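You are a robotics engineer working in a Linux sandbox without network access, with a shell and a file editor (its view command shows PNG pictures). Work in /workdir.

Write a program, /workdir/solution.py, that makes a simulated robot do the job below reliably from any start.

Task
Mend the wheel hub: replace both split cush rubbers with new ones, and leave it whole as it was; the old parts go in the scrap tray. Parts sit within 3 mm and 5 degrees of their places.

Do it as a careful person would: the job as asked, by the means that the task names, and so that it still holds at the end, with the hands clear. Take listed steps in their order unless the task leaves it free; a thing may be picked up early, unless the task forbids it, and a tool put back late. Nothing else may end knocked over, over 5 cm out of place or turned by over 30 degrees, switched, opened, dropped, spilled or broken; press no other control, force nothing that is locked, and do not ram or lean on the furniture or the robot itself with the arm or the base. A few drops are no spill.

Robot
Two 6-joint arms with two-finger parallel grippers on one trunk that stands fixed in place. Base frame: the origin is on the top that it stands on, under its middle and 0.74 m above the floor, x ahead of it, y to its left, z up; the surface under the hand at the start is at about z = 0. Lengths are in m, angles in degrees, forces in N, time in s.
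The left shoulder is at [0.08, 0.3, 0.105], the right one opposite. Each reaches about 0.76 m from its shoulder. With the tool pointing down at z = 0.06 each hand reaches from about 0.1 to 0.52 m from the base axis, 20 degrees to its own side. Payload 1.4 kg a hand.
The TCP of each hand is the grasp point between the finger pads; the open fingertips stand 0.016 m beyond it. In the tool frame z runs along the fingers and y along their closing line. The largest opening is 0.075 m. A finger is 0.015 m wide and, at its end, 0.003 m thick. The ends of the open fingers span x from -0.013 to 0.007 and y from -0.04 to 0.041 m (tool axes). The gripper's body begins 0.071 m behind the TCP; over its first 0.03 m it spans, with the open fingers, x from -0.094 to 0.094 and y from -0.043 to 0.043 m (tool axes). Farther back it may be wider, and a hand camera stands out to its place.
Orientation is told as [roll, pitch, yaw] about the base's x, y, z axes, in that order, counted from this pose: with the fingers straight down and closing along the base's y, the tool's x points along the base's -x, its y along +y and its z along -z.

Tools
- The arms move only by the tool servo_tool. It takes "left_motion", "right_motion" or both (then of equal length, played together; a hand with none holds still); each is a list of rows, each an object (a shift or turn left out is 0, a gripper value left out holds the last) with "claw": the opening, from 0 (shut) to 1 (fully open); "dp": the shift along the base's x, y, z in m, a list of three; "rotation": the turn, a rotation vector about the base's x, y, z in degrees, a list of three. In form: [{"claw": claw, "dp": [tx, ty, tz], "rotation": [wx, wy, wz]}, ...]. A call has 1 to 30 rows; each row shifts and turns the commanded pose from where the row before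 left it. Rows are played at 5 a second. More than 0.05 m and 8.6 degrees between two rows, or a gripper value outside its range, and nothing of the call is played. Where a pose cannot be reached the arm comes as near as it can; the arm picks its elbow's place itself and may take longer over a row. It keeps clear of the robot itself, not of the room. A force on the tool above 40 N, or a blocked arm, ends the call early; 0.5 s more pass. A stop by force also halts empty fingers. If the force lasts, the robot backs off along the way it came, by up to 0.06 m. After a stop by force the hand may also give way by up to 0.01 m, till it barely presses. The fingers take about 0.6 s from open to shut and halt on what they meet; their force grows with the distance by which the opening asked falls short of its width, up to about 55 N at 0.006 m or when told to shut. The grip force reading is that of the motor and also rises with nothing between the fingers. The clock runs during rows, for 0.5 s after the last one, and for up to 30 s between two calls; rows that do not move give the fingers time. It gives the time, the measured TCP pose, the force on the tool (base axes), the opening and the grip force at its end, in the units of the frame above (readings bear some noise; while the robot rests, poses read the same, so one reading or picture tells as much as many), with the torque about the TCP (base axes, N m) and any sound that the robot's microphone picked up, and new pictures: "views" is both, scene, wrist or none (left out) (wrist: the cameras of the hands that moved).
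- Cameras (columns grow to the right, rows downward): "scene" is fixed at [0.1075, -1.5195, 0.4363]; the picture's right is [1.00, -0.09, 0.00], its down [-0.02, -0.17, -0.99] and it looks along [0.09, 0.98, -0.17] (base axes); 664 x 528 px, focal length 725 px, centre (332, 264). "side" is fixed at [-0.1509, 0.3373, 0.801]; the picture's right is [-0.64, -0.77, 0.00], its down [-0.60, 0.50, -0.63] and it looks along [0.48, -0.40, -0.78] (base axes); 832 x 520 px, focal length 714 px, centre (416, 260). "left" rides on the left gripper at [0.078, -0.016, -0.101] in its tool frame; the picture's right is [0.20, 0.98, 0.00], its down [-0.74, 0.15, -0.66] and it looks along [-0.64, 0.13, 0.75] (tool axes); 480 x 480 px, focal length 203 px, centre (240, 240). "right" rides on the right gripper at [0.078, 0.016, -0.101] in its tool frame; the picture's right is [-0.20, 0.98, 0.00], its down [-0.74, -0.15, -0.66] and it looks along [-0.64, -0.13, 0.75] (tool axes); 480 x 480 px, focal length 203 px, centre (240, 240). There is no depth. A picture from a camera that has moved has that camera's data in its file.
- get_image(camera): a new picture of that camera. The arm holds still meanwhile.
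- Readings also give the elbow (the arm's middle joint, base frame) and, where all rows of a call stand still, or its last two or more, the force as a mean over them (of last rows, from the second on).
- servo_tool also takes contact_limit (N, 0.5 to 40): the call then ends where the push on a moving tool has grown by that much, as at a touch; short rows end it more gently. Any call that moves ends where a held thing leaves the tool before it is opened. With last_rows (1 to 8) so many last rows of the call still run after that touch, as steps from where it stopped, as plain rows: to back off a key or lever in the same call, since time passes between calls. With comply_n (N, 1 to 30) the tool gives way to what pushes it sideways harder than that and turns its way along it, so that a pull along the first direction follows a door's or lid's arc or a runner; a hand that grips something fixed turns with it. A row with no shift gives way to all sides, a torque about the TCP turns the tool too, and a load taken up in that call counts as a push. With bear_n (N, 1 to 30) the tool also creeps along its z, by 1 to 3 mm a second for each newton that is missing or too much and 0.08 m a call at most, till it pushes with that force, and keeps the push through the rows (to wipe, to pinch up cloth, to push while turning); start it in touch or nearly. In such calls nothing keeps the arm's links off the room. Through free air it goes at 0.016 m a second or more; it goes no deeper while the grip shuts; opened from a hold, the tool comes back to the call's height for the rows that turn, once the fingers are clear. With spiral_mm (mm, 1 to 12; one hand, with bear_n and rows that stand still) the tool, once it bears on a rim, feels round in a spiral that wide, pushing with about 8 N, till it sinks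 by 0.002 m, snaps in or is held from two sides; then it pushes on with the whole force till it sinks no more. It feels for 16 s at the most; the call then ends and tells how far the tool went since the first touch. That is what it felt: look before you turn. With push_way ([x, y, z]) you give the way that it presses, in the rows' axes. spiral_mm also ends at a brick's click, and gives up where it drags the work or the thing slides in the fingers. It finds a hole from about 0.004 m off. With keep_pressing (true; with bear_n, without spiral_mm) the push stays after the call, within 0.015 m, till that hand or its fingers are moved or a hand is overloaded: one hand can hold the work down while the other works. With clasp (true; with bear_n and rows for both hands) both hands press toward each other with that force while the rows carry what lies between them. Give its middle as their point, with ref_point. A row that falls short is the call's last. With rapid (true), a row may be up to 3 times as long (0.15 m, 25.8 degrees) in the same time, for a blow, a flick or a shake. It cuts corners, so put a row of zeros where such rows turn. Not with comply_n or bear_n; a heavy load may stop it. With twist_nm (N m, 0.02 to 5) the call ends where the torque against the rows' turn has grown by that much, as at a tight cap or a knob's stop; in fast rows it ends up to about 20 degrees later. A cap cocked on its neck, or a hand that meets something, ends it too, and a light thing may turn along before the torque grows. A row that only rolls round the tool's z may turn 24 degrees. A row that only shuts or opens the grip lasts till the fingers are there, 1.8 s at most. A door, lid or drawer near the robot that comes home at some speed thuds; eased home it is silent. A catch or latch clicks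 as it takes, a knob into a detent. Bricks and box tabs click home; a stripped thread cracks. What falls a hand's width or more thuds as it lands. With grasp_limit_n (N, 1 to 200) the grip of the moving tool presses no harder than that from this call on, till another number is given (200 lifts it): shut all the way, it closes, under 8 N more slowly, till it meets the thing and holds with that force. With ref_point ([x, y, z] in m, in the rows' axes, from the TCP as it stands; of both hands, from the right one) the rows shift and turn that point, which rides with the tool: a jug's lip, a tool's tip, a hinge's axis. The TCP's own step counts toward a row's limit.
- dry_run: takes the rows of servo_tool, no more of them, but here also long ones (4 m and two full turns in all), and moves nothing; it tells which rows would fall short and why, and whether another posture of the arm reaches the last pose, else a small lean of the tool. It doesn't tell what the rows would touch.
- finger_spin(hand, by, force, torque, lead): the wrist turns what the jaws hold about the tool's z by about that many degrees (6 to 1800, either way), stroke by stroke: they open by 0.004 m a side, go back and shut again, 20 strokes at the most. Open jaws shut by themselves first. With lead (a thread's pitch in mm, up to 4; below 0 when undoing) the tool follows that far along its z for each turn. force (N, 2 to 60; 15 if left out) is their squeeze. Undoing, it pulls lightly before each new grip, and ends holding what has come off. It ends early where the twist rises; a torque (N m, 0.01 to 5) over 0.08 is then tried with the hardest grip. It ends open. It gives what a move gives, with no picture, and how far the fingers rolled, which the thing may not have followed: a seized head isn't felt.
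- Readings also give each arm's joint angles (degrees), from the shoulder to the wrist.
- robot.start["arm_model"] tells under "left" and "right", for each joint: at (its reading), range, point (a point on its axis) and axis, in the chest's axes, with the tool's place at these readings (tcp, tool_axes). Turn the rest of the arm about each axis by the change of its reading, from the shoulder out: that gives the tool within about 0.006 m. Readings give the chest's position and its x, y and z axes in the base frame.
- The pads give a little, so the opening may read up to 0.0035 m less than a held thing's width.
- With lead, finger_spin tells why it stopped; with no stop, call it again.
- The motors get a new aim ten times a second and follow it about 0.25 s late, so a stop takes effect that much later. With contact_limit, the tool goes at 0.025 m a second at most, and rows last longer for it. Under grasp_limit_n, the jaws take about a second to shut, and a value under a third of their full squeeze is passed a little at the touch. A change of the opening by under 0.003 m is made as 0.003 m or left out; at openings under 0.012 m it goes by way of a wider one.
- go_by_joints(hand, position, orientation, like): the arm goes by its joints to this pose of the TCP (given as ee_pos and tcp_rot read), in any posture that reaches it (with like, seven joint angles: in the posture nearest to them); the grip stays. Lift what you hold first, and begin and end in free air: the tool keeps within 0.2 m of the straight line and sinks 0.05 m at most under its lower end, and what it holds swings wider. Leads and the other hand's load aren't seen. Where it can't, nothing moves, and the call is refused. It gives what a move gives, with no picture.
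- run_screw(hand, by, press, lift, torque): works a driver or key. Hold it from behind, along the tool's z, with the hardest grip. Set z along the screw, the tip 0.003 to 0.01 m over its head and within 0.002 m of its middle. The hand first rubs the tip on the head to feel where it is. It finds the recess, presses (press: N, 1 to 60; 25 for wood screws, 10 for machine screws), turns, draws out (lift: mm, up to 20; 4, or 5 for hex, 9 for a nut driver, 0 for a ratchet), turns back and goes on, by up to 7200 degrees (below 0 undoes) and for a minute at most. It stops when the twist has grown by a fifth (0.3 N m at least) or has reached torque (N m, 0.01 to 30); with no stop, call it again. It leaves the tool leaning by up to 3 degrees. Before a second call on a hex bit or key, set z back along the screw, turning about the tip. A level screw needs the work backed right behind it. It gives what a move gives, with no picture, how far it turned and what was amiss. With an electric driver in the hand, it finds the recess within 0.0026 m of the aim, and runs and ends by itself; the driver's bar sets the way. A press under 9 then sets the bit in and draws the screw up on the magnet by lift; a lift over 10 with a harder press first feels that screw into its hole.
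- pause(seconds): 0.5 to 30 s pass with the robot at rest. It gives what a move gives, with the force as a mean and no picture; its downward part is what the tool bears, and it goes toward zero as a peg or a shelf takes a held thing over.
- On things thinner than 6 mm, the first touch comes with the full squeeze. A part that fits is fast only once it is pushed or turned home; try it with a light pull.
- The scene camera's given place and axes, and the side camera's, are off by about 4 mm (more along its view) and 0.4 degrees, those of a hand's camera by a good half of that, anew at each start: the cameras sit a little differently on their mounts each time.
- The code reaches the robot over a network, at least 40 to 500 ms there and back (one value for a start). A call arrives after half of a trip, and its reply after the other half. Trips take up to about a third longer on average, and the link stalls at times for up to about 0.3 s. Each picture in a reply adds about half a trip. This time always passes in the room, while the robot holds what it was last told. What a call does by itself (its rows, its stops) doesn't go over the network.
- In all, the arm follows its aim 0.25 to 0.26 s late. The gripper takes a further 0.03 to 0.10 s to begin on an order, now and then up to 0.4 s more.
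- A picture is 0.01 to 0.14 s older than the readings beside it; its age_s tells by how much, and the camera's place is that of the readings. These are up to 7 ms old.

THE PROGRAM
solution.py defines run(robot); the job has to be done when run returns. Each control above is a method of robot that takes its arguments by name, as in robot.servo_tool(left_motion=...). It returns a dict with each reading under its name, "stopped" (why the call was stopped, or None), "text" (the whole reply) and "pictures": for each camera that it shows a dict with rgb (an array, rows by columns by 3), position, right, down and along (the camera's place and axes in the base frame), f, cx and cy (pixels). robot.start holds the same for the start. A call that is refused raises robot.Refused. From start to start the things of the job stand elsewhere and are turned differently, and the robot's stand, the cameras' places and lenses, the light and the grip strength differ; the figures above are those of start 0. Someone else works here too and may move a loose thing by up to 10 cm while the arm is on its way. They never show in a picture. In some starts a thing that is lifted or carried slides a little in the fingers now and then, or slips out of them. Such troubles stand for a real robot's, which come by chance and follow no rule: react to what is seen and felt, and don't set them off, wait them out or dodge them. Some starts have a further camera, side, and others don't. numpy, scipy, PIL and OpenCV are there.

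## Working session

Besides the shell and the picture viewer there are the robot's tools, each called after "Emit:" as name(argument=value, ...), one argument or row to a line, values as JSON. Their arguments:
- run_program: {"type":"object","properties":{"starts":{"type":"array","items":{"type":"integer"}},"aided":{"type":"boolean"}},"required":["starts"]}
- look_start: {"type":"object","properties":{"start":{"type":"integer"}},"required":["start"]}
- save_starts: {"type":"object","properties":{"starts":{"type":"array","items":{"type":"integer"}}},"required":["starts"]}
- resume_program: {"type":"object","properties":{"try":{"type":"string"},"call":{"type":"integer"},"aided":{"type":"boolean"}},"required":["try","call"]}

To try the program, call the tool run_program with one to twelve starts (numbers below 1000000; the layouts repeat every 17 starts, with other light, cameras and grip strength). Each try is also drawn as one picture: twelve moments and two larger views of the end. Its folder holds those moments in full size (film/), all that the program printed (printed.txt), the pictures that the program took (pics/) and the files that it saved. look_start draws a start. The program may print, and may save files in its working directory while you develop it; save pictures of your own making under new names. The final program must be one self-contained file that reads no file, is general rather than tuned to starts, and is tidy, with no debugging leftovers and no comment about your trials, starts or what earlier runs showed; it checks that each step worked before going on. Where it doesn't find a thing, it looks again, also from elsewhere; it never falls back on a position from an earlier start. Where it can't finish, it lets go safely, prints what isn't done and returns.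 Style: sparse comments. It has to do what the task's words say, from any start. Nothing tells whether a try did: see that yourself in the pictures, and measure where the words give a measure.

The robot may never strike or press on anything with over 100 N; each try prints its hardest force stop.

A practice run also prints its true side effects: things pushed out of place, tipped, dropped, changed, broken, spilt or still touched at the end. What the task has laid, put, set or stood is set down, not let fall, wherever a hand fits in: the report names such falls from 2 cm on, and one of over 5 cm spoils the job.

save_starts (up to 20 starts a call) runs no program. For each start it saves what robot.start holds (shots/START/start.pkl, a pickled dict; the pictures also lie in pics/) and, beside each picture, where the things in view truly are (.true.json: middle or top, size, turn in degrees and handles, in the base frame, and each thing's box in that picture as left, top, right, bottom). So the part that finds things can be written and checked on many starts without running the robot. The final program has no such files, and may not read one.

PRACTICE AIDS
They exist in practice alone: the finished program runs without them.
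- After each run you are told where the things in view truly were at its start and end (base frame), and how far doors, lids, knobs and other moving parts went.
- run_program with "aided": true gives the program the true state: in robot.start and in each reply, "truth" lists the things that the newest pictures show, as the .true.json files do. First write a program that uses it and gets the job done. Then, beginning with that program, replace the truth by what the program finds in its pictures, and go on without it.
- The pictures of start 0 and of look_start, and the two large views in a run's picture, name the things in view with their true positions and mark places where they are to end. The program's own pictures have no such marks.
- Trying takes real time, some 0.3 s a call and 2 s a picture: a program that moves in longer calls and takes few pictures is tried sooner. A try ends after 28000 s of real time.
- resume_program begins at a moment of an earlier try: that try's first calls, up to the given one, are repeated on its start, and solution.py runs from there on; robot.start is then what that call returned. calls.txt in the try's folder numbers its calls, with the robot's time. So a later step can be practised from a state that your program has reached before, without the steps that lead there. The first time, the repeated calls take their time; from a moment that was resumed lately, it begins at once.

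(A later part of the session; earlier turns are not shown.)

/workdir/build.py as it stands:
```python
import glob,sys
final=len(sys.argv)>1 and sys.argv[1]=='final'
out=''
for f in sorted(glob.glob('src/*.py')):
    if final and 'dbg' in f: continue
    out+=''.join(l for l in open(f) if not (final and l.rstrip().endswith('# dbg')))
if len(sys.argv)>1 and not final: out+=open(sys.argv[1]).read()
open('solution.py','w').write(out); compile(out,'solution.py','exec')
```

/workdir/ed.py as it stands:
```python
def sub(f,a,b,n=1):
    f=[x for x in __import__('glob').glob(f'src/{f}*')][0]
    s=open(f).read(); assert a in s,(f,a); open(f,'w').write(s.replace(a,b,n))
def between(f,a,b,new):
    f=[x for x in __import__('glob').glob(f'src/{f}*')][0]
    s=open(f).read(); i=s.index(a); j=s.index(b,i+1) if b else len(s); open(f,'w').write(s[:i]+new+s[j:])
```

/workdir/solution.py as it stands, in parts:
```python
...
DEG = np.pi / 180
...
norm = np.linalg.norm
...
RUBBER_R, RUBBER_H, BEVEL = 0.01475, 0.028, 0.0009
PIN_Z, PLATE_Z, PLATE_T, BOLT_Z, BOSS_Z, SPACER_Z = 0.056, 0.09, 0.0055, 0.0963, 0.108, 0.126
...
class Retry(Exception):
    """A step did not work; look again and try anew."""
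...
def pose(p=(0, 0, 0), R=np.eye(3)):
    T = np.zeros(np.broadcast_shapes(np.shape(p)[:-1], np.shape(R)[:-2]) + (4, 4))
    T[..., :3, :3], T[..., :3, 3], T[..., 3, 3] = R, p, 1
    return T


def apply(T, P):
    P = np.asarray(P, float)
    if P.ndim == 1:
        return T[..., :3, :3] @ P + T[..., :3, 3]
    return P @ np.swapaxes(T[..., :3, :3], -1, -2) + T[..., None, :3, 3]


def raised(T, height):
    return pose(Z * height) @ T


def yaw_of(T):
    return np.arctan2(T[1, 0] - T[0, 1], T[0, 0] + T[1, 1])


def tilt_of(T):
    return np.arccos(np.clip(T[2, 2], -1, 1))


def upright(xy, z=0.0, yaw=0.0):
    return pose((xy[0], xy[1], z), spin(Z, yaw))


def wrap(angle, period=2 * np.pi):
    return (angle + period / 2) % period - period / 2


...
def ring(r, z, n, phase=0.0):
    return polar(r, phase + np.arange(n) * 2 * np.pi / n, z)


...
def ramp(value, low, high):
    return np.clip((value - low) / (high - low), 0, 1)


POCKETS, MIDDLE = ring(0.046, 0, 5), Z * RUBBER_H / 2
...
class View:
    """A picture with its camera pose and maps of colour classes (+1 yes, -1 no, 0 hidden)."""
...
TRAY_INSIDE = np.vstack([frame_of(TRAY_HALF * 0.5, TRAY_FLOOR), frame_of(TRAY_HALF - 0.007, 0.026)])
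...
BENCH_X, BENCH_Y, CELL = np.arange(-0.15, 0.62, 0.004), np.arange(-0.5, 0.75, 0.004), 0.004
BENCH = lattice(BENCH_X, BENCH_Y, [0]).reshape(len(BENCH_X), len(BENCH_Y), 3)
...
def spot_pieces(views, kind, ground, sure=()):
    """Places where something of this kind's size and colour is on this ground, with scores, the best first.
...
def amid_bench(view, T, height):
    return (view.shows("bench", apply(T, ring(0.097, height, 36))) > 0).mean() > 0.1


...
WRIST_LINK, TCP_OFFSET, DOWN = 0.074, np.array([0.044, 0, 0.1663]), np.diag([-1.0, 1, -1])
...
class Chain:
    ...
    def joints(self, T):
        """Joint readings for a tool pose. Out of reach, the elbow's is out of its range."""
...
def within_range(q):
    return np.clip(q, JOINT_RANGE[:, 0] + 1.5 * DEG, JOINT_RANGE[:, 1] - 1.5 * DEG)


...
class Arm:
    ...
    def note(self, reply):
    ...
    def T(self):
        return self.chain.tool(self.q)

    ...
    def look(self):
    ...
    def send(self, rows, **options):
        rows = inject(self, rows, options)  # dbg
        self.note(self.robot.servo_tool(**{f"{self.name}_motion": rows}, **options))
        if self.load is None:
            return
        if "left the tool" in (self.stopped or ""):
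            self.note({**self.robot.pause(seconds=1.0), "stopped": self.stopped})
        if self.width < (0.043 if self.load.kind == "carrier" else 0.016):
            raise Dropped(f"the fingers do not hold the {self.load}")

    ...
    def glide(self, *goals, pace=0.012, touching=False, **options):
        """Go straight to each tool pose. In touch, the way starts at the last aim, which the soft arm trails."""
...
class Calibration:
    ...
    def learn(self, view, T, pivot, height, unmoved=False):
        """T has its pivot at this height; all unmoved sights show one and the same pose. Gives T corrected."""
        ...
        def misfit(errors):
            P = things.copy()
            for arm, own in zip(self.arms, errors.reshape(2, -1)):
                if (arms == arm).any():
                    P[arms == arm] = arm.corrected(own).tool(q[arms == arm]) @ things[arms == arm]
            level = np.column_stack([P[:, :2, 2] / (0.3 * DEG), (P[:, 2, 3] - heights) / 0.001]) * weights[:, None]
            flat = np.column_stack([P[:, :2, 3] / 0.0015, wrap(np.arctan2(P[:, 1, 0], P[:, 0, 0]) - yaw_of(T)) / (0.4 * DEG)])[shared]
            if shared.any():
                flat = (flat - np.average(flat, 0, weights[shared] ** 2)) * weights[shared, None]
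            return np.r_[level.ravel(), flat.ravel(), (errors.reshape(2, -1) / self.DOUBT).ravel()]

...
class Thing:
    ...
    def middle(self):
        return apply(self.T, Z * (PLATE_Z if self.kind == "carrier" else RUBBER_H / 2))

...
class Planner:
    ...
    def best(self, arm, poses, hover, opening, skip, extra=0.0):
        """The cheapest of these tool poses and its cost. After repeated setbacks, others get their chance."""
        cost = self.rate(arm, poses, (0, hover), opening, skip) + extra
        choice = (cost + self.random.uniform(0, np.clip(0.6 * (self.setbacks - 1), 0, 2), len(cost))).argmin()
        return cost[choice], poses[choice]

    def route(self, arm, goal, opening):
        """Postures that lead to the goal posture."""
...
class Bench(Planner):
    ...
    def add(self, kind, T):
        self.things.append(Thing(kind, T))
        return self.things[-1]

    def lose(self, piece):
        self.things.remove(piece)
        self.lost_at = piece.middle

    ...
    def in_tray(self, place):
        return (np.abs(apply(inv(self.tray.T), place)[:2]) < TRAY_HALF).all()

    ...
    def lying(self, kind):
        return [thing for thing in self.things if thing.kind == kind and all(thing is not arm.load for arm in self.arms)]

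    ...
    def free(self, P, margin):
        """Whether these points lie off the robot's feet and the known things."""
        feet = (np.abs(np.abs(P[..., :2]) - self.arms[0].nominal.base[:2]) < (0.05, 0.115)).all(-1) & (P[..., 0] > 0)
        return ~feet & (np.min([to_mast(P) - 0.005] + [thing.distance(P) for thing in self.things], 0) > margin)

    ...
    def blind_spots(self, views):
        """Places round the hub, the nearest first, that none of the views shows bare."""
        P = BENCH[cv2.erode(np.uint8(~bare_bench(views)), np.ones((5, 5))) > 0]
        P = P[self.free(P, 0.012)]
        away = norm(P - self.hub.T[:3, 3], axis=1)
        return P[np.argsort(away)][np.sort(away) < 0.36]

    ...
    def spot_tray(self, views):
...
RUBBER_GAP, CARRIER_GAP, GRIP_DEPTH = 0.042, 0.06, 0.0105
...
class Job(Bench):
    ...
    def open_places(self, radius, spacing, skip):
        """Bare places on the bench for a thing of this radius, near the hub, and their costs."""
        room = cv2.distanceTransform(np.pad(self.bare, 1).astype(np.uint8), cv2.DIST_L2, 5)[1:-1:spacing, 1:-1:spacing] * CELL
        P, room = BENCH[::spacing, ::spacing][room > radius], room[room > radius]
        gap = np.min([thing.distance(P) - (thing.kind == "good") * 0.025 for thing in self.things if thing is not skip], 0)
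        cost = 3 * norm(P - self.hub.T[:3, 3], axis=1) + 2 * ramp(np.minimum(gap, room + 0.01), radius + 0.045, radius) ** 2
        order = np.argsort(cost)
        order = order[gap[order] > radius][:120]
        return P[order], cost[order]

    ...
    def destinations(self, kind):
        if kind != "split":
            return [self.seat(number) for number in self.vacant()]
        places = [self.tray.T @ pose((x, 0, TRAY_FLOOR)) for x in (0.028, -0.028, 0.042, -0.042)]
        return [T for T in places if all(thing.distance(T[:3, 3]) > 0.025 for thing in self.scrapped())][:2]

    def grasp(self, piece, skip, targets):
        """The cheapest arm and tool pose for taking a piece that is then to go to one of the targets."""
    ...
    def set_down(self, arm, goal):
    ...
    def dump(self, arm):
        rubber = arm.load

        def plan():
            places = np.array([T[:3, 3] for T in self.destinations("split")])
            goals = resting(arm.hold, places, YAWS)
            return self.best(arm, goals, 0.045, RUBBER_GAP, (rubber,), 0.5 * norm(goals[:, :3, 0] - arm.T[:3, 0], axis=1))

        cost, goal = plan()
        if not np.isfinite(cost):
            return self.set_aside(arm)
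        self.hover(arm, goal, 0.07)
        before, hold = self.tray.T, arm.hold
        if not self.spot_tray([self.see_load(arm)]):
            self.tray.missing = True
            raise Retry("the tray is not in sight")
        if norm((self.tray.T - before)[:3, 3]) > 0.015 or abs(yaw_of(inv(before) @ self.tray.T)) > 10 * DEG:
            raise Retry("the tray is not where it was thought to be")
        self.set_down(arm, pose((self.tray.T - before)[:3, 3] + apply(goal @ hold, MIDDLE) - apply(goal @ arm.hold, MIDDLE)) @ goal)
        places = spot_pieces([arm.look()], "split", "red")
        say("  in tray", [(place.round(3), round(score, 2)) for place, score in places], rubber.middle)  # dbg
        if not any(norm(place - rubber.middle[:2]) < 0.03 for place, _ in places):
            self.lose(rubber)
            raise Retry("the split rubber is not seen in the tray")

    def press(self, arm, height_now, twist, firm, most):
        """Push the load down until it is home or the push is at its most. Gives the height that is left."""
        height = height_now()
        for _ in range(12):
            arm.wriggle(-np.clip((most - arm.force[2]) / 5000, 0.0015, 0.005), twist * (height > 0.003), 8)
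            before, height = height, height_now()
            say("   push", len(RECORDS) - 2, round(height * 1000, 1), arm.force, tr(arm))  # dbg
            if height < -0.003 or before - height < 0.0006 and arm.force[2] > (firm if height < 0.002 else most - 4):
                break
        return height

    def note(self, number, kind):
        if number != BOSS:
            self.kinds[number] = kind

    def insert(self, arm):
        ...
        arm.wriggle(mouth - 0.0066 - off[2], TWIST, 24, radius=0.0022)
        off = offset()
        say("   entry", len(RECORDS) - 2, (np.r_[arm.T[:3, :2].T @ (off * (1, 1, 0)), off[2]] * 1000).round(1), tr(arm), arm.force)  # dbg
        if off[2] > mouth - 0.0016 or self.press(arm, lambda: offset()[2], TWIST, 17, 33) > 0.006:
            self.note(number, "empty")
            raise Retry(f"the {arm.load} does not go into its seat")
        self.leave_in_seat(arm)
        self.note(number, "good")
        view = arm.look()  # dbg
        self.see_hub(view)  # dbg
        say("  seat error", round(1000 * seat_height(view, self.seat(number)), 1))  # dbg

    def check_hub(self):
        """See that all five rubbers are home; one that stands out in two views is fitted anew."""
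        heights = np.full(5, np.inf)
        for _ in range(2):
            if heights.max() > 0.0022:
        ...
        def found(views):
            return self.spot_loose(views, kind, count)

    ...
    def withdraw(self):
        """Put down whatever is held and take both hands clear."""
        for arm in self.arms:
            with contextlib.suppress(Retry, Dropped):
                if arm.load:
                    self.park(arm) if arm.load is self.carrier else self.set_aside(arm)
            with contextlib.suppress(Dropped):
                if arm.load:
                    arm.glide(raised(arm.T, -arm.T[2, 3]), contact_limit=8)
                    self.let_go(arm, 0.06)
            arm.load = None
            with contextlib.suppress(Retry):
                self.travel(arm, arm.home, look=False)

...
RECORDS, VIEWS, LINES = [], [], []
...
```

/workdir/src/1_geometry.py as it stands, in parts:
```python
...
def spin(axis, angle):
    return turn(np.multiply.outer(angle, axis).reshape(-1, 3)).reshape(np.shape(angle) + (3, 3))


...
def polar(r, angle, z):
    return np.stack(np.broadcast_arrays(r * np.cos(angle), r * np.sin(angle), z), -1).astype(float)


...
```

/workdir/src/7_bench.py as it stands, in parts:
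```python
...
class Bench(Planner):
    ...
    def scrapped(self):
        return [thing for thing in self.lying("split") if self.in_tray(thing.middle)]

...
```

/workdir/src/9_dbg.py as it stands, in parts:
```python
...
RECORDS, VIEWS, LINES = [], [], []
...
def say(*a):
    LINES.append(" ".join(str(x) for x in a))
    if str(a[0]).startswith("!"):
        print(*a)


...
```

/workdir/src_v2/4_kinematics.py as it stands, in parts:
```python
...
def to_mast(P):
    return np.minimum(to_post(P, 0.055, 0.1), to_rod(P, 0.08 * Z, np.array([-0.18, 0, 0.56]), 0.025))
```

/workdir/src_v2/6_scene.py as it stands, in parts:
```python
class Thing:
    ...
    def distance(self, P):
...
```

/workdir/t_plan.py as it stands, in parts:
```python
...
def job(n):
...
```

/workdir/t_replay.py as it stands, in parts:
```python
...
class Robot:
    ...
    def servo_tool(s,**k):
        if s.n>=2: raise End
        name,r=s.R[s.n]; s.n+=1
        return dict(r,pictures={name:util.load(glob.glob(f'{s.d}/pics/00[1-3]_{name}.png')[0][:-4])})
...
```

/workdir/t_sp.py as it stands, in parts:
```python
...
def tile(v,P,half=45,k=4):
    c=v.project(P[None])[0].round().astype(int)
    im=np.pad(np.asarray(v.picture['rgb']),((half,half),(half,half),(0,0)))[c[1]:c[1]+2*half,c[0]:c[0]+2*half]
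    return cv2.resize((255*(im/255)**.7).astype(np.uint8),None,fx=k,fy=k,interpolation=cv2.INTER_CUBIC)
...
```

```bash
cd /workdir; python3 - <<'E'
from ed import *
sub('7','np.sort(away) < 0.36','np.sort(away) < 0.42')
sub('5','''        self.note(self.robot.servo_tool(**{f"{self.name}_motion": rows}, **options))
''','''        try:
            self.note(self.robot.servo_tool(**{f"{self.name}_motion": rows}, **options))
        except self.robot.Refused as refusal:
            raise Retry(f"a move was refused: {refusal}") from refusal
''')
E
python3 build.py; cat > t_map.py <<'E'
import sys,multiprocessing as mp
import t_plan,solution as S
from solution import *
def row(a):
    n,x=a; j=t_plan.job(n); out=''
    j.things=[t for t in j.things if t.kind not in('good','carrier')]
    for y in np.arange(.56,-.3,-.02):
        P=np.array([x,y,.005])
        if not j.free(P,.022) or j.in_tray(P) or norm(P-j.hub.T[:3,3])>.42 or norm(P-j.hub.T[:3,3])<.105 or y>j.hub.T[1,3]+.41: out+=' '; continue
        r=j.add('good',upright(P)); S.LINES.clear()
        try:
            arm,grip=j.grasp(r,(r,),j.destinations('good'))
            lean=tilt_of(grip@pose(R=DOWN))
            q=within_range(arm.chain.joints(raised(grip,.09)))
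            ok=j.route(arm,q,RUBBER_GAP) is not None
            out+='R' if not ok else '.' if lean<5*DEG else 'l' if lean<20*DEG else 'L'
        except Retry: out+='X'
        j.things.remove(r)
    return f'{x:5.2f} |'+out+'|'
if __name__=='__main__':
    cv2.setNumThreads(1)
    with mp.Pool(2) as p:
        for n in map(int,sys.argv[1:]):
            print('layout',n); print('\n'.join(p.map(row,[(n,x) for x in np.arange(.48,-.1,-.025)])),flush=True)
E
OMP_NUM_THREADS=1 timeout 570 python3 t_map.py 2 8 14
```

```text
layout 2
 0.48 |            llllll                        ll|
 0.45 |           llllllllll  lllllllllllllllllllll|
 0.43 |           lllllllll    llllllllllllllllllll|
 0.40 |           llllllll       lll    lllllllllll|
 0.38 |          llllllll                 lllllllll|
 0.35 |          lllllll                   llllllll|
 0.33 |          llllll                    llllllll|
 0.30 |          lllllll        l          llllllll|
 0.28 |          llllllll      ll          llllllll|
 0.25 |          llllllllll   llll        lllllllll|
 0.23 |          llllllllllllllllll      llllllllll|
 0.20 |           lllllllllllllllllllllllllllllllll|
 0.18 |           ll..lllllllllllllllllllllllllllll|
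 0.15 |           .XXX...lllllllllllllllllllllll.XX|
 0.13 |            XXXXLLL.llllllllllllllllllllLXXX|
 0.10 |                   .llllllllllllllllll      |
 0.08 |                   Lllllllll lllllllll      |
 0.05 |                   Llllll       llllll      |
 0.03 |                   .lllll       .lllll      |
 0.00 |                 R..llll         llllllRXXXX|
-0.02 |                  .lllllL       LlllllllLXXX|
-0.05 |                    lllll       .lllllllll  |
-0.07 |                      ll..     .llllllll    |
-0.10 |                         LLRLRLllllll       |
layout 8
 0.48 | llll                        LLLllll        |
 0.45 |lllll                        LLllllll       |
 0.43 |lllll                        lllll....      |
 0.40 |llllllllllllllllllllllllllllllll......      |
 0.38 |llllllllllllllllllllllllllllllllll.....     |
 0.35 |llllllllllllllll     lllllllllllll.....     |
 0.33 |lllllllllllllll       lllllllllllll....     |
 0.30 |    llllllllll         lllllllllllll...     |
 0.28 |       llllll           llllllllllll...     |
 0.25 |        lllll           llllllllllll...     |
 0.23 |       llllll           lllllllllll....     |
 0.20 |       lllllll         lllllllllllll...     |
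 0.18 |      lllllllll       lllllllllllllll..     |
 0.15 |      lllll.XXXXlllllllllllllllllllll..     |
 0.13 |     llll.XXXXXXLllllllllllllllllllll.      |
 0.10 |ll   lll           llllllllllllllllll.      |
 0.08 |llllllll           lllllllll llllllll       |
 0.05 |llllllll           llllll       lllll       |
 0.03 | lllllll           lllll.       llll        |
 0.00 |  lllllllXXXXXXXXRllllll         ll         |
-0.02 |   lllllllXXXXXXLlllllllL       Ll          |
-0.05 |    lllllll.X.llllllllll.       l           |
-0.07 |      llll....lllllllllll.                  |
-0.10 |       ll..L..llllllllllllLRLR              |
layout 14
 0.48 |                                        Llll|
 0.45 |              .                         llll|
 0.43 |             l.                        .llll|
 0.40 |            lll                        .llll|
 0.38 |            lll                        lllll|
 0.35 |           lllllll  lllll              lllll|
 0.33 |           lllllll     lllllllllllllllllllll|
 0.30 |           llllll         lll    lllllllllll|
 0.28 |          llllll                   lllllllll|
 0.25 |          llllll                    llllllll|
 0.23 |          llllll                    llllllll|
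 0.20 |          llllllll                  llllllll|
 0.18 |          lll..lllll     l          llllllll|
 0.15 |          ..XXX...lllll lll        llllll.XX|
 0.13 |          XXXXXXLLLlllllllll      llllllXXXX|
 0.10 |                   .llllllllllllllllll      |
 0.08 |                   Lllllllll lllllllll      |
 0.05 |                   Llllll       llllll      |
 0.03 |                   .lllll       .lllll      |
 0.00 |             XXXXR..llll         llllllRXXXX|
-0.02 |             XXXL..lllllL       LlllllllLXXX|
-0.05 |              ...llllllll       .llllllllll.|
-0.07 |               lllllllll..     .lllllllllll.|
-0.10 |                 llllllllLLRLRLllllllllllll.|
```

```bash
cd /workdir; cat > e_move.py <<'E'

def _shift(job, things, rng):
    for _ in range(200):
        step = polar(rng.uniform(0.05, 0.1), rng.uniform(0, 6.28), 0)
        P = things[0].T[:3, 3] * (1, 1, 0) + step + Z * 0.005
        others = [t for t in job.things if t not in things and all(t is not a.load for a in job.arms)]
        if min([t.distance(P) for t in others] + [to_mast(P)] + [norm(P - a.nominal.base) - 0.09 for a in job.arms]) > 0.085:
            break
    else:
        return say("! no room to shift")
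    c = things[0].T[:3, 3]
    M = pose(c + step, spin(Z, rng.uniform(-0.3, 0.3))) @ pose(-c)
    for t in things:
        t.T = M @ t.T
    say("! shifted", len(RECORDS) - 2, [t.kind for t in things], step.round(3))


def _wrap(name, case, nth, things):
    old, count = getattr(Job, name), []

    def new(self, *a):
        seed = int(abs(sum(self.robot.start["left_ee_pos"]) + 3 * sum(self.robot.start["right_tcp_rot"])) * 1e4)
        count.append(1)
        if CASE(self) == case and len(count) == nth:
            _shift(self, things(self), np.random.default_rng(seed))
        return old(self, *a)
    setattr(Job, name, new)


def CASE(job):
    c = [t for t in job.robot.start["truth"] if t["name"] == "wheel hub leaflet"][0]["centre"][:2]
    keys = [(.542, .013), (.495, -.089), (.583, -.027), (.542, -.001), (.592, -.071), (.558, .065), (.556, -.108), (.563, -.132), (.541, .231), (.525, .023), (.56, .226), (.55, -.113), (.547, .077), (.541, -.115), (.472, .021), (.535, .163), (.572, -.048)]
    return int(norm(np.array(keys) - c, axis=1).argmin()) % 6


_wrap("take_carrier", 0, 1, lambda j: [j.hub, j.carrier])
_wrap("dump", 1, 2, lambda j: [j.tray] + j.scrapped())
_wrap("take_carrier", 2, 2, lambda j: [j.carrier])
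_wrap("insert", 3, 1, lambda j: [j.hub])
_wrap("pull", 4, 2, lambda j: [j.hub])
_wrap("mount", 5, 1, lambda j: [j.hub])
E
python3 build.py e_move.py
```

```text
(no output)
```

Emit:
run_program(
  starts=[119,120,121,122,123,124],
  aided=true,
)

```text
start 119: the program ran to its end; ended at 306 s after 128 calls; force stops 0; side effects: none; picture: runs/033_start119/film.png
truly, at the start (base frame, m): cush rubber middle [0.356, 0.0, 0.062], turned -90.0 degrees; cush rubber middle [0.188, 0.02, 0.014], turned -129.0 degrees; cush rubber middle [0.141, 0.137, 0.014], turned -176.0 degrees; cush rubber middle [0.324, -0.044, 0.062], turned -90.0 degrees; sprocket carrier middle [0.31, 0.0, 0.082], turned -90.0 degrees; axle spacer middle [0.31, 0.0, 0.112], turned -90.0 degrees; split cush rubber middle [0.273, -0.027, 0.062], turned -90.0 degrees; scrap tray top [0.353, 0.178, 0.004], turned -86.0 degrees; cork friction plate middle [0.415, -0.4, 0.016], turned -12.0 degrees; scrap tray middle [0.353, 0.178, 0.015], turned -86.0 degrees; cork friction plate middle [0.255, -0.4, 0.016], turned -64.0 degrees; ribbed board middle [0.415, -0.48, 0.007], turned -90.0 degrees; ribbed board middle [0.255, -0.48, 0.007], turned -90.0 degrees; cork friction plate middle [0.415, -0.56, 0.016], turned -38.0 degrees; wheel hub leaflet middle [0.542, 0.013, 0.133], turned -86.0 degrees; cork friction plate middle [0.255, -0.56, 0.016], turned -90.0 degrees
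truly, at the end (base frame, m): cush rubber middle [0.356, 0.0, 0.062], turned -90.0 degrees; cush rubber middle [0.273, -0.027, 0.062], turned 34.0 degrees; cush rubber middle [0.273, 0.027, 0.062], turned -90.0 degrees; cush rubber middle [0.324, 0.043, 0.062], turned -29.0 degrees; cush rubber middle [0.324, -0.044, 0.062], turned -90.0 degrees; sprocket carrier middle [0.31, 0.0, 0.082], turned -90.0 degrees; axle spacer middle [0.31, 0.0, 0.112], turned -90.0 degrees; split cush rubber middle [0.356, 0.15, 0.018], turned -91.0 degrees; scrap tray top [0.353, 0.178, 0.004], turned -86.0 degrees; cork friction plate middle [0.255, -0.4, 0.016], turned -64.0 degrees; ribbed board middle [0.255, -0.48, 0.007], turned -90.0 degrees; cork friction plate middle [0.255, -0.56, 0.016], turned -90.0 degrees; cork friction plate middle [0.415, -0.4, 0.016], turned -12.0 degrees; scrap tray middle [0.353, 0.178, 0.015], turned -86.0 degrees; ribbed board middle [0.415, -0.48, 0.007], turned -90.0 degrees; cork friction plate middle [0.415, -0.56, 0.016], turned -38.0 degrees
! shifted 6 ['hub', 'carrier'] [-0.015 -0.078  0.   ]
! 7 the carrier is not where it was thought to be
! 82 the good rubber is not in sight

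start 120: the program ran to its end; ended at 287 s after 116 calls; force stops 0; side effects: none; picture: runs/033_start120/film.png
truly, at the start (base frame, m): cush rubber middle [0.091, 0.09, 0.014], turned 154.0 degrees; cush rubber middle [0.223, 0.027, 0.062], turned -90.0 degrees; cush rubber middle [0.162, 0.176, 0.014], turned 131.0 degrees; cush rubber middle [0.274, -0.044, 0.062], turned -90.0 degrees; sprocket carrier middle [0.26, 0.0, 0.082], turned -90.0 degrees; axle spacer middle [0.26, 0.0, 0.112], turned -90.0 degrees; split cush rubber middle [0.223, -0.027, 0.062], turned -90.0 degrees; scrap tray top [0.251, 0.291, 0.004], turned 160.0 degrees; cork friction plate middle [0.365, -0.4, 0.016], turned -12.0 degrees; cork friction plate middle [0.205, -0.4, 0.016], turned -64.0 degrees; scrap tray middle [0.251, 0.291, 0.015], turned 160.0 degrees; ribbed board middle [0.365, -0.48, 0.007], turned -90.0 degrees; ribbed board middle [0.205, -0.48, 0.007], turned -90.0 degrees; wheel hub leaflet middle [0.495, -0.089, 0.133], turned -95.0 degrees; cork friction plate middle [0.365, -0.56, 0.016], turned -38.0 degrees; cork friction plate middle [0.205, -0.56, 0.016], turned -90.0 degrees
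truly, at the end (base frame, m): cush rubber middle [0.306, 0.0, 0.062], turned -90.0 degrees; cush rubber middle [0.223, -0.028, 0.062], turned -175.0 degrees; cush rubber middle [0.223, 0.027, 0.062], turned -90.0 degrees; cush rubber middle [0.274, 0.044, 0.062], turned 18.0 degrees; cush rubber middle [0.274, -0.044, 0.062], turned -90.0 degrees; sprocket carrier middle [0.26, 0.0, 0.082], turned -90.0 degrees; axle spacer middle [0.26, 0.0, 0.112], turned -90.0 degrees; split cush rubber middle [0.224, 0.301, 0.018], turned -40.0 degrees; split cush rubber middle [0.276, 0.283, 0.018], turned 41.0 degrees; scrap tray top [0.251, 0.291, 0.004], turned 160.0 degrees; cork friction plate middle [0.205, -0.4, 0.016], turned -64.0 degrees; scrap tray middle [0.251, 0.291, 0.015], turned 160.0 degrees; ribbed board middle [0.205, -0.48, 0.007], turned -90.0 degrees; cork friction plate middle [0.365, -0.4, 0.016], turned -12.0 degrees; cork friction plate middle [0.205, -0.56, 0.016], turned -90.0 degrees; ribbed board middle [0.365, -0.48, 0.007], turned -90.0 degrees
! shifted 45 ['tray', 'split'] [ 0.034 -0.077  0.   ]
! 46 the tray is not where it was thought to be
! 73 the good rubber is not where it was thought to be

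start 121: the program ran to its end; ended at 317 s after 122 calls; force stops 0; side effects: none; picture: runs/033_start121/film.png
truly, at the start (base frame, m): cush rubber middle [0.423, -0.063, 0.014], turned 127.0 degrees; cush rubber middle [0.203, -0.166, 0.014], turned 132.0 degrees; cush rubber middle [0.324, -0.094, 0.062], turned -90.0 degrees; sprocket carrier middle [0.31, -0.05, 0.082], turned -90.0 degrees; axle spacer middle [0.31, -0.05, 0.112], turned -90.0 degrees; split cush rubber middle [0.273, -0.077, 0.062], turned -90.0 degrees; scrap tray top [0.351, 0.139, 0.004], turned -40.0 degrees; cork friction plate middle [0.415, -0.45, 0.016], turned -12.0 degrees; scrap tray middle [0.351, 0.139, 0.015], turned -40.0 degrees; cork friction plate middle [0.255, -0.45, 0.016], turned -64.0 degrees; ribbed board middle [0.415, -0.53, 0.007], turned -90.0 degrees; wheel hub middle [0.31, -0.05, 0.033], turned -90.0 degrees; ribbed board middle [0.255, -0.53, 0.007], turned -90.0 degrees; wheel hub leaflet middle [0.583, -0.027, 0.133], turned -89.0 degrees; cork friction plate middle [0.415, -0.61, 0.016], turned -38.0 degrees; cork friction plate middle [0.255, -0.61, 0.016], turned -90.0 degrees
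truly, at the end (base frame, m): cush rubber middle [0.324, -0.006, 0.062], turned -175.0 degrees; cush rubber middle [0.273, -0.023, 0.062], turned -90.0 degrees; cush rubber middle [0.272, -0.077, 0.062], turned 61.0 degrees; cush rubber middle [0.324, -0.094, 0.062], turned -90.0 degrees; sprocket carrier middle [0.31, -0.05, 0.082], turned -90.0 degrees; axle spacer middle [0.31, -0.05, 0.112], turned -90.0 degrees; split cush rubber middle [0.372, 0.12, 0.018], turned -92.0 degrees; split cush rubber middle [0.331, 0.155, 0.018], turned -90.0 degrees; scrap tray top [0.351, 0.139, 0.004], turned -40.0 degrees; cork friction plate middle [0.255, -0.45, 0.016], turned -64.0 degrees; ribbed board middle [0.255, -0.53, 0.007], turned -90.0 degrees; cork friction plate middle [0.415, -0.45, 0.016], turned -12.0 degrees; cork friction plate middle [0.255, -0.61, 0.016], turned -90.0 degrees; scrap tray middle [0.351, 0.139, 0.015], turned -40.0 degrees; ribbed board middle [0.415, -0.53, 0.007], turned -90.0 degrees; cork friction plate middle [0.415, -0.61, 0.016], turned -38.0 degrees
! 74 the good rubber is not where it was thought to be
! shifted 97 ['carrier'] [-0.061  0.018  0.   ]
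! 99 the carrier is not where it was thought to be

start 122: the program ran to its end; ended at 27 s after 9 calls; force stops 0; side effects: none; picture: runs/033_start122/film.png
truly, at the start (base frame, m): cush rubber middle [0.075, 0.091, 0.014], turned -122.0 degrees; cush rubber middle [0.273, 0.027, 0.062], turned -90.0 degrees; cush rubber middle [0.189, 0.14, 0.014], turned 139.0 degrees; cush rubber middle [0.324, -0.044, 0.062], turned -90.0 degrees; sprocket carrier middle [0.31, 0.0, 0.082], turned -90.0 degrees; axle spacer middle [0.31, 0.0, 0.112], turned -90.0 degrees; split cush rubber middle [0.273, -0.027, 0.062], turned -90.0 degrees; scrap tray top [0.36, 0.22, 0.004], turned -90.0 degrees; scrap tray middle [0.36, 0.22, 0.015], turned -90.0 degrees; cork friction plate middle [0.415, -0.4, 0.016], turned -12.0 degrees; cork friction plate middle [0.255, -0.4, 0.016], turned -64.0 degrees; ribbed board middle [0.415, -0.48, 0.007], turned -90.0 degrees; ribbed board middle [0.255, -0.48, 0.007], turned -90.0 degrees; cork friction plate middle [0.415, -0.56, 0.016], turned -38.0 degrees; cork friction plate middle [0.255, -0.56, 0.016], turned -90.0 degrees; wheel hub middle [0.31, 0.0, 0.033], turned -90.0 degrees
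truly, at the end (base frame, m): cush rubber middle [0.075, 0.091, 0.014], turned -122.0 degrees; cush rubber middle [0.273, 0.027, 0.062], turned -90.0 degrees; cush rubber middle [0.189, 0.14, 0.014], turned 139.0 degrees; sprocket carrier middle [0.31, 0.0, 0.082], turned -90.0 degrees; axle spacer middle [0.31, 0.0, 0.112], turned -90.0 degrees; scrap tray top [0.36, 0.22, 0.004], turned -90.0 degrees; cork friction plate middle [0.255, -0.4, 0.016], turned -64.0 degrees; ribbed board middle [0.255, -0.48, 0.007], turned -90.0 degrees; cork friction plate middle [0.255, -0.56, 0.016], turned -90.0 degrees; scrap tray middle [0.36, 0.22, 0.015], turned -90.0 degrees; cork friction plate middle [0.415, -0.4, 0.016], turned -12.0 degrees; ribbed board middle [0.415, -0.48, 0.007], turned -90.0 degrees; cork friction plate middle [0.415, -0.56, 0.016], turned -38.0 degrees; wheel hub middle [0.31, 0.0, 0.033], turned -90.0 degrees; parts board middle [0.43, -0.75, 0.011], turned -90.0 degrees
Not finished (list index out of range): 2 split rubber(s) not in the scrap tray; 2 pocket(s) without a good rubber

start 123: the program ran to its end; ended at 282 s after 122 calls; force stops 0; side effects: none; picture: runs/033_start123/film.png
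truly, at the start (base frame, m): cush rubber middle [0.439, -0.122, 0.014], turned -99.0 degrees; cush rubber middle [0.208, 0.093, 0.014], turned -34.0 degrees; sprocket carrier middle [0.31, -0.05, 0.082], turned -90.0 degrees; axle spacer middle [0.31, -0.05, 0.112], turned -90.0 degrees; split cush rubber middle [0.273, -0.077, 0.062], turned -90.0 degrees; scrap tray top [0.36, 0.17, 0.004], turned -90.0 degrees; scrap tray middle [0.36, 0.17, 0.015], turned -90.0 degrees; cork friction plate middle [0.415, -0.45, 0.016], turned -12.0 degrees; cork friction plate middle [0.255, -0.45, 0.016], turned -64.0 degrees; ribbed board middle [0.415, -0.53, 0.007], turned -90.0 degrees; wheel hub middle [0.31, -0.05, 0.033], turned -90.0 degrees; wheel hub leaflet middle [0.592, -0.071, 0.133], turned -91.0 degrees; ribbed board middle [0.255, -0.53, 0.007], turned -90.0 degrees; cork friction plate middle [0.415, -0.61, 0.016], turned -38.0 degrees; cork friction plate middle [0.255, -0.61, 0.016], turned -90.0 degrees
truly, at the end (base frame, m): cush rubber middle [0.356, -0.05, 0.062], turned -90.0 degrees; cush rubber middle [0.325, -0.006, 0.062], turned -50.0 degrees; cush rubber middle [0.273, -0.023, 0.062], turned -90.0 degrees; cush rubber middle [0.272, -0.077, 0.062], turned -114.0 degrees; cush rubber middle [0.324, -0.094, 0.062], turned -90.0 degrees; sprocket carrier middle [0.31, -0.05, 0.082], turned -90.0 degrees; axle spacer middle [0.31, -0.051, 0.112], turned -90.0 degrees; split cush rubber middle [0.363, 0.199, 0.018], turned -91.0 degrees; split cush rubber middle [0.361, 0.143, 0.018], turned -90.0 degrees; scrap tray top [0.36, 0.17, 0.004], turned -90.0 degrees; cork friction plate middle [0.255, -0.45, 0.016], turned -64.0 degrees; ribbed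 board middle [0.255, -0.53, 0.007], turned -90.0 degrees; scrap tray middle [0.36, 0.17, 0.015], turned -90.0 degrees; cork friction plate middle [0.415, -0.45, 0.016], turned -12.0 degrees; cork friction plate middle [0.255, -0.61, 0.016], turned -90.0 degrees; ribbed board middle [0.415, -0.53, 0.007], turned -90.0 degrees
! shifted 39 ['hub'] [-0.056 -0.027  0.   ]
! 40 the split rubber is not where it was thought to be

start 124: the program ran to its end; ended at 348 s after 155 calls; force stops 0; side effects: none; picture: runs/033_start124/film.png
truly, at the start (base frame, m): cush rubber middle [0.126, 0.102, 0.014], turned -93.0 degrees; cush rubber middle [0.118, 0.048, 0.014], turned -139.0 degrees; cush rubber middle [0.324, -0.094, 0.062], turned -90.0 degrees; sprocket carrier middle [0.31, -0.05, 0.082], turned -90.0 degrees; axle spacer middle [0.31, -0.05, 0.112], turned -90.0 degrees; split cush rubber middle [0.273, -0.077, 0.062], turned -90.0 degrees; scrap tray top [0.36, 0.17, 0.004], turned -90.0 degrees; scrap tray middle [0.36, 0.17, 0.015], turned -90.0 degrees; cork friction plate middle [0.415, -0.45, 0.016], turned -12.0 degrees; cork friction plate middle [0.255, -0.45, 0.016], turned -64.0 degrees; ribbed board middle [0.415, -0.53, 0.007], turned -90.0 degrees; wheel hub middle [0.31, -0.05, 0.033], turned -90.0 degrees; wheel hub leaflet middle [0.558, 0.065, 0.133], turned -89.0 degrees; ribbed board middle [0.255, -0.53, 0.007], turned -90.0 degrees; cork friction plate middle [0.415, -0.61, 0.016], turned -38.0 degrees
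truly, at the end (base frame, m): cush rubber middle [0.357, -0.049, 0.062], turned -91.0 degrees; cush rubber middle [0.326, -0.005, 0.062], turned -135.0 degrees; cush rubber middle [0.274, -0.021, 0.062], turned -91.0 degrees; cush rubber middle [0.273, -0.074, 0.062], turned 120.0 degrees; cush rubber middle [0.324, -0.093, 0.062], turned -91.0 degrees; sprocket carrier middle [0.311, -0.048, 0.082], turned -92.0 degrees; axle spacer middle [0.312, -0.049, 0.112], turned -91.0 degrees; scrap tray top [0.36, 0.17, 0.004], turned -90.0 degrees; cork friction plate middle [0.255, -0.45, 0.016], turned -64.0 degrees; ribbed board middle [0.255, -0.53, 0.007], turned -90.0 degrees; scrap tray middle [0.36, 0.17, 0.015], turned -90.0 degrees; cork friction plate middle [0.255, -0.61, 0.016], turned -90.0 degrees; cork friction plate middle [0.415, -0.45, 0.016], turned -12.0 degrees; ribbed board middle [0.415, -0.53, 0.007], turned -90.0 degrees; cork friction plate middle [0.415, -0.61, 0.016], turned -38.0 degrees; wheel hub middle [0.311, -0.049, 0.033], turned -91.0 degrees
! shifted 103 ['hub'] [-0.047 -0.047  0.   ]
! 118 the pins do not go home in the rubbers
```

```bash
cd /workdir; for a in "119 80 86" "120 72 75" "121 73 76"; do set -- $a; echo == $1; sed -n "/\[$2\]/,/\[$3\]/p" runs/033_start$1/log.txt | grep -v 'offsets\|glide off\|hold \[\|route' | sed 's/   */ /g' | cut -c1-165 | head -24; done
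```

```text
== 119
 [80] t 198.0 right [0.2206, -0.4111, 0.2067] [-0.4, -23.3, -32.0] F [0.3, -0.7, -0.3] w 0.0414 0.1 
 [81] t 201.2 left [0.1411, 0.1325, 0.127] [0.6, -1.4, -41.0] F [0.7, -0.4, 0.5] w 0.0419 0.1 
 rubber [140.4 139.1 14.6] rot [ 0. -0.1 -0. ] 1 [1.0]
 [82] t 203.5 left [0.1431, 0.1347, 0.0531] [0.6, -1.2, -40.8] F [0.8, -0.4, -0.5] w 0.0419 0.1 
 TRUTH cush ru [0.16, 0.072, 0.014] 180.0 0
 rubber [ 76.9 214.9 15. ] rot [ 127.1 0.4 -127.1] 71 [0.62]
! 82 the good rubber is not in sight
 [83] t 206.6 left [0.3104, -0.0035, 0.1629] [1.7, -21.7, -51.2] F [-1.8, 2.9, -1.2] w 0.075 0.0 
 hub [311.5 1.1 62.2] rot [-0.1 -0.1 -0.1] 1.0
 pockets ['good', 'empty', 'good', 'good', 'good'] ['good', 'empty', 'good', 'good', 'good']
 [84] t 210.2 left [0.1433, 0.132, 0.124] [2.2, -19.3, -121.3] F [0.8, -0.5, 1.9] w 0.075 0.1 
 spot bench [0.158 0.068] 0.73 True
 spot bench [0.082 0.216] 0.3 False
 spot bench [ 0.05 -0.212] 0.28 False
 spot bench [0.158 0.068] 0.73 True
 spot bench [0.082 0.216] 0.3 False
 spot bench [ 0.05 -0.212] 0.28 False
 grasp good rubber left 0.43 lean 0 [ 73. 8. 117. 54. 91. -28.]
 [85] t 212.3 left [0.1595, 0.0606, 0.1259] [1.4, -1.0, -101.7] F [0.2, 2.6, -1.8] w 0.0419 0.1 
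 rubber [159.4 72.5 14.7] rot [-0. 0.1 0. ] 1 [1.0]
 [86] t 214.4 left [0.1616, 0.0659, 0.0543] [1.4, -0.3, -100.9] F [-1.2, -1.1, 0.3] w 0.0419 0.2 
== 120
 [72] t 194.3 right [0.0845, 0.0991, 0.1297] [3.6, -0.2, 0.8] F [-0.6, -2.5, -1.0] w 0.0416 0.0 
 rubber [90.1 91.1 15.6] rot [ 0.1 -0. 0. ] 1 [1.0]
 [73] t 196.4 right [0.0797, 0.1019, 0.0623] [2.7, 0.0, 0.3] F [0.0, -1.4, 0.2] w 0.0416 0.1 
 TRUTH cush ru [0.02, 0.1, 0.014] 155.0 0
 rubber [ 18.4 100.3 13. ] rot [ 0. 0. -0.] 71 [0.73]
! 73 the good rubber is not where it was thought to be
 grasp good rubber right 1.87 lean 0 [92. 35. 78. 64. 90. 61.]
 [74] t 199.8 right [0.0066, 0.1109, 0.1265] [3.2, -1.2, 30.5] F [-0.5, 3.8, 1.5] w 0.0416 0.1 
 rubber [ 19.5 101. 14.9] rot [0.2 0.1 0. ] 1 [0.93]
 [75] t 202.0 right [0.008, 0.1136, 0.0631] [3.4, -1.4, 30.5] F [-0.9, 0.0, 0.9] w 0.0416 0.1 
== 121
 [73] t 198.3 right [0.2667, -0.072, 0.1098] [-0.8, -1.4, 47.6] F [0.4, -0.2, -0.9] w 0.0419 0.0 
 hub [308.2 -50.8 62.4] rot [ 0.1 -0. 0.3] 0.98
 seat [(-0.5, 0.9), (-0.5, 0.9), (12.1, 0.29)]
 seat error -0.5
 grasp good rubber right 0.88 lean 8 [30. 34. 79. 60. 97. 52.]
 [74] t 202.7 right [0.4177, -0.0788, 0.1253] [1.2, -9.6, -22.3] F [-3.5, -1.5, -1.8] w 0.0419 0.1 
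 rubber [421.3 -64.1 14. ] rot [-0. -0. 0.] 1 [1.0]
! 74 the good rubber is not where it was thought to be
 grasp good rubber right 0.89 lean 8 [32. 38. 74. 61. 96. 44.]
 [75] t 204.6 right [0.422, -0.0604, 0.1255] [0.7, -10.1, -13.3] F [-4.3, -2.6, -1.7] w 0.0419 0.2 
 rubber [420.9 -63.1 13.5] rot [-0. -0. 0.] 1 [1.0]
 [76] t 207.1 right [0.4172, -0.0602, 0.0553] [0.5, -9.4, -12.7] F [2.9, 2.0, -0.1] w 0.0419 0.1 
```

```bash
cd /workdir; python3 - <<'E'
from ed import *
between('8','        places = spot_pieces([arm.look()], "split", "red")','    def press(','''        view = arm.look()
        say("  in tray", [(place.round(3), round(score, 2)) for place, score in spot_pieces([view], "split", "red")], rubber.middle)  # dbg
        if not any(norm(place - rubber.middle[:2]) < 0.03 for place, _ in spot_pieces([view], "split", "red")):
            self.lose(rubber)
            self.tray.missing = not self.spot_tray([view])
            raise Retry("the split rubber is not seen in the tray")

''')
sub('8','''            with contextlib.suppress(Dropped):
                if arm.load:
                    arm.glide(raised(arm.T, -arm.T[2, 3])''','''            with contextlib.suppress(Retry, Dropped):
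                if arm.load:
                    arm.glide(raised(arm.T, -arm.T[2, 3])''')
E
python3 build.py final; wc solution.py; awk 'length>120 {print FILENAME": "FNR": "length": "$0}' solution.py | cut -c1-200; python3 -m pyflakes solution.py 2>&1 | head; grep -n "say\|dbg\|SKIP\|RECORDS\|grasped\|truth\|open(" solution.py
```

```text
 1722 10135 82750 solution.py
solution.py: 225: 123: TRAY_DISC = [("red", np.vstack([ring(0.015, 0.015, 8), ring(0.04, 0.015, 16)]), 1.0), ("red", ring(0.11, 0.015, 24), -0.5)]
solution.py: 227: 121: TRAY_SHAPE = [("red", TRAY_INSIDE, 1.0), ("red", np.vstack([frame_of(TRAY_HALF + 0.008, z) for z in (0, TRAY_H)]), -1.0)]
solution.py: 237: 129: RUBBER_PROFILE = np.array([(RUBBER_R - BEVEL, RUBBER_H), (RUBBER_R, RUBBER_H - BEVEL), (RUBBER_R, BEVEL), (RUBBER_R - BEVEL, 0)])
solution.py: 538: 121:     fits = [track(view, raised(guess, -slide), model, MIDDLE, (6, 4, 3, 2, 2), doubt + (0.002,) * 3) for slide in slides]
solution.py: 558: 121:     score = sum(weight * view.shows(name, grid[:, None] + P[::2]).mean(1) for name, P, weight in terms for view in views)
solution.py: 838: 132:         moves = pose(axis + polar(radius * swell, count * 60 * DEG, rise * count / rows), spin(Z, twist * np.sin(count * 45 * DEG)))
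solution.py: 880: 134:             flat = np.column_stack([P[:, :2, 3] / 0.0015, wrap(np.arctan2(P[:, 1, 0], P[:, 0, 0]) - yaw_of(T)) / (0.4 * DEG)])[shared]
solution.py: 885: 128:         fit = least_squares(misfit, self.errors.ravel(), x_scale=np.tile(self.DOUBT, 2), loss="soft_l1", f_scale=2, max_nfev=12)
solution.py: 1032: 121:         return [thing for thing in self.things if thing.kind == kind and all(thing is not arm.load for arm in self.arms)]
solution.py: 1115: 122:         fixed = [View(picture) for name, picture in self.robot.start["pictures"].items() if name not in ("left", "right")]
solution.py: 1142: 135:         return amid_bench(view, T, PLATE_Z) and (abs(rise) < 0.04 and tilt_of(T) < 14 * DEG or not self.closed and -0.07 < rise < 0.05)
solution.py: 1153: 121:                     found.append((self.calibration.learn(view, T, Z * PLATE_Z, PLATE_Z + height, unmoved=first), height))
solution.py: 1194: 124:                 if score > 0.6 and self.free(P, 0.005) and self.in_tray(P) == bool(floor) and len(self.lying(kind)) < count:
solution.py: 1336: 126:         room = cv2.distanceTransform(np.pad(self.bare, 1).astype(np.uint8), cv2.DIST_L2, 5)[1:-1:spacing, 1:-1:spacing] * CELL
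solution.py: 1338: 123:         gap = np.min([thing.distance(P) - (thing.kind == "good") * 0.025 for thing in self.things if thing is not skip], 0)
solution.py: 1339: 124:         cost = 3 * norm(P - self.hub.T[:3, 3], axis=1) + 2 * ramp(np.minimum(gap, room + 0.01), radius + 0.045, radius) ** 2
solution.py: 1381: 121:         if not self.begun and None not in self.kinds and (self.kinds.count("split"), self.kinds.count("good")) != (2, 3):
solution.py: 1473: 122:             return self.best(arm, goals, 0.045, RUBBER_GAP, (rubber,), 0.5 * norm(goals[:, :3, 0] - arm.T[:3, 0], axis=1))
solution.py: 1485: 132:         self.set_down(arm, pose((self.tray.T - before)[:3, 3] + apply(goal @ hold, MIDDLE) - apply(goal @ arm.hold, MIDDLE)) @ goal)
python3.13: No module named pyflakes
```

```bash
cd /workdir; python3 - <<'E'
from ed import *
sub('2','''TRAY_DISC = [("red", np.vstack([ring(0.015, 0.015, 8), ring(0.04, 0.015, 16)]), 1.0), ("red", ring(0.11, 0.015, 24), -0.5)]''',
'''TRAY_DISC = [("red", np.vstack([ring(0.015, 0.015, 8), ring(0.04, 0.015, 16)]), 1.0),
             ("red", ring(0.11, 0.015, 24), -0.5)]''')
sub('2','''TRAY_SHAPE = [("red", TRAY_INSIDE, 1.0), ("red",''','''TRAY_SHAPE = [("red", TRAY_INSIDE, 1.0),
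              ("red",''')
sub('2','''(RUBBER_R, RUBBER_H - BEVEL), (RUBBER_R, BEVEL),''','''(RUBBER_R, RUBBER_H - BEVEL),
                           (RUBBER_R, BEVEL),''')
sub('3','''doubt + (0.002,) * 3) for slide in slides]''','''doubt + (0.002,) * 3)
            for slide in slides]''')
sub('3','''P[::2]).mean(1) for name, P, weight in terms for view in views)''','''P[::2]).mean(1)
                for name, P, weight in terms for view in views)''')
sub('5','''rise * count / rows), spin(Z,''','''rise * count / rows),
                     spin(Z,''')
sub('5','''            level = np.column_stack([P[:, :2, 2] / (0.3 * DEG), (P[:, 2, 3] - heights) / 0.001]) * weights[:, None]
            flat = np.column_stack([P[:, :2, 3] / 0.0015, wrap(np.arctan2(P[:, 1, 0], P[:, 0, 0]) - yaw_of(T)) / (0.4 * DEG)])[shared]
''','''            level = np.column_stack([P[:, :2, 2] / (0.3 * DEG), (P[:, 2, 3] - heights) / 0.001]) * weights[:, None]
            twist = wrap(np.arctan2(P[:, 1, 0], P[:, 0, 0]) - yaw_of(T))
            flat = np.column_stack([P[:, :2, 3] / 0.0015, twist / (0.4 * DEG)])[shared]
''')
sub('5','''x_scale=np.tile(self.DOUBT, 2), loss=''','''x_scale=np.tile(self.DOUBT, 2),
                            loss=''')
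sub('7','''        return [thing for thing in self.things if thing.kind == kind and all(thing is not arm.load for arm in self.arms)]
''','''        held = [arm.load for arm in self.arms]
        return [thing for thing in self.things if thing.kind == kind and thing not in held]
''')
sub('7','''        fixed = [View(picture) for name, picture in self.robot.start["pictures"].items() if name not in ("left", "right")]
''','''        pictures = self.robot.start["pictures"]
        fixed = [View(pictures[name]) for name in pictures if name not in ("left", "right")]
''')
sub('7','''        return amid_bench(view, T, PLATE_Z) and (abs(rise) < 0.04 and tilt_of(T) < 14 * DEG or not self.closed and -0.07 < rise < 0.05)
''','''        on_hub = abs(rise) < 0.04 and tilt_of(T) < 14 * DEG
        return amid_bench(view, T, PLATE_Z) and (on_hub or not self.closed and -0.07 < rise < 0.05)
''')
sub('7','''                    found.append((self.calibration.learn(view, T, Z * PLATE_Z, PLATE_Z + height, unmoved=first), height))
''','''                    T = self.calibration.learn(view, T, Z * PLATE_Z, PLATE_Z + height, unmoved=first)
                    found.append((T, height))
''')
sub('7','''                if score > 0.6 and self.free(P, 0.005) and self.in_tray(P) == bool(floor) and len(self.lying(kind)) < count:
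''','''                likely = score > 0.6 and self.free(P, 0.005) and self.in_tray(P) == bool(floor)
                if likely and len(self.lying(kind)) < count:
''')
between('8','        room = cv2.distanceTransform','        order = np.argsort(cost)','''        room = CELL * cv2.distanceTransform(np.uint8(np.pad(self.bare, 1)), cv2.DIST_L2, 5)[1:-1:spacing, 1:-1:spacing]
        P, room = BENCH[::spacing, ::spacing][room > radius], room[room > radius]
        others = [thing for thing in self.things if thing is not skip]
        gap = np.min([thing.distance(P) - (thing.kind == "good") * 0.025 for thing in others], 0)
        crowding = ramp(np.minimum(gap, room + 0.01), radius + 0.045, radius)
        cost = 3 * norm(P - self.hub.T[:3, 3], axis=1) + 2 * crowding ** 2
''')
sub('8','''        if not self.begun and None not in self.kinds and (self.kinds.count("split"), self.kinds.count("good")) != (2, 3):
''','''        if not self.begun and None not in self.kinds and sorted(self.kinds) != 3 * ["good"] + 2 * ["split"]:
''')
sub('8','''            return self.best(arm, goals, 0.045, RUBBER_GAP, (rubber,), 0.5 * norm(goals[:, :3, 0] - arm.T[:3, 0], axis=1))
''','''            turning = norm(goals[:, :3, 0] - arm.T[:3, 0], axis=1)
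            return self.best(arm, goals, 0.045, RUBBER_GAP, (rubber,), 0.5 * turning)
''')
sub('8','''        self.set_down(arm, pose((self.tray.T - before)[:3, 3] + apply(goal @ hold, MIDDLE) - apply(goal @ arm.hold, MIDDLE)) @ goal)
''','''        slide = apply(goal @ arm.hold, MIDDLE) - apply(goal @ hold, MIDDLE)
        self.set_down(arm, pose((self.tray.T - before)[:3, 3] - slide) @ goal)
''')
E
python3 build.py final; awk 'length>120 {print FNR": "length": "$0}' solution.py | cut -c1-200; python3 - <<'E'
import ast,collections
src=open('/workdir/solution.py').read(); t=ast.parse(src)
use=collections.Counter(); defs=[]
for n in ast.walk(t):
    if isinstance(n,ast.Name):
        (defs.append(n.id) if isinstance(n.ctx,ast.Store) else use.update([n.id]))
    elif isinstance(n,ast.Attribute):
        (defs.append(n.attr) if isinstance(n.ctx,ast.Store) else use.update([n.attr]))
    elif isinstance(n,(ast.FunctionDef,ast.ClassDef)): defs.append(n.name)
print('unused',sorted({d for d in defs if not use[d]}))
for f in ast.walk(t):
    if isinstance(f,ast.FunctionDef):
        loads={n.id for n in ast.walk(f) if isinstance(n,ast.Name) and isinstance(n.ctx,ast.Load)}
        st={n.id for n in ast.walk(f) if isinstance(n,ast.Name) and isinstance(n.ctx,ast.Store)}|{a.arg for a in f.args.args}
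        u=st-loads-{'_','self'}
        if u: print(f.name,u)
import builtins
alld=set(defs)|{a.arg for f in ast.walk(t) if isinstance(f,(ast.FunctionDef,ast.Lambda)) for a in f.args.args+[x for x in (f.args.vararg,f.args.kwarg) if x]}|{'np','cv2','contextlib','itertools','least_squares','cdist','Rotation'}|{h.name for h in ast.walk(t) if isinstance(h,ast.ExceptHandler)}
print('undefined',{n.id for n in ast.walk(t) if isinstance(n,ast.Name) and n.id not in alld and not hasattr(builtins,n.id)})
E
grep -n "#" solution.py
```

```text
unused ['_', '__str__', 'run']
undefined {'touching'}
16:# Part sizes. Hub and carrier share one frame when assembled, with its origin on the bench.
122:BENCH_TINT = -0.35, -0.11  # Log of red and of blue over green; the bench serves as white balance.
235:# Edge models are rows of point, tangent, colour step from outside to inside (0: any), and visibility.
605:# Balls (x, y, z, radius) that fill the links.
1003:NEAREST_WALL, WINDOW_GAP = 0.45, 0.085  # A window stands past the left edge of the bench.
1265:CARRIER_SQUEEZE = 0.039  # Full force on the boss, yet never so narrow as to pinch the spacer.
```

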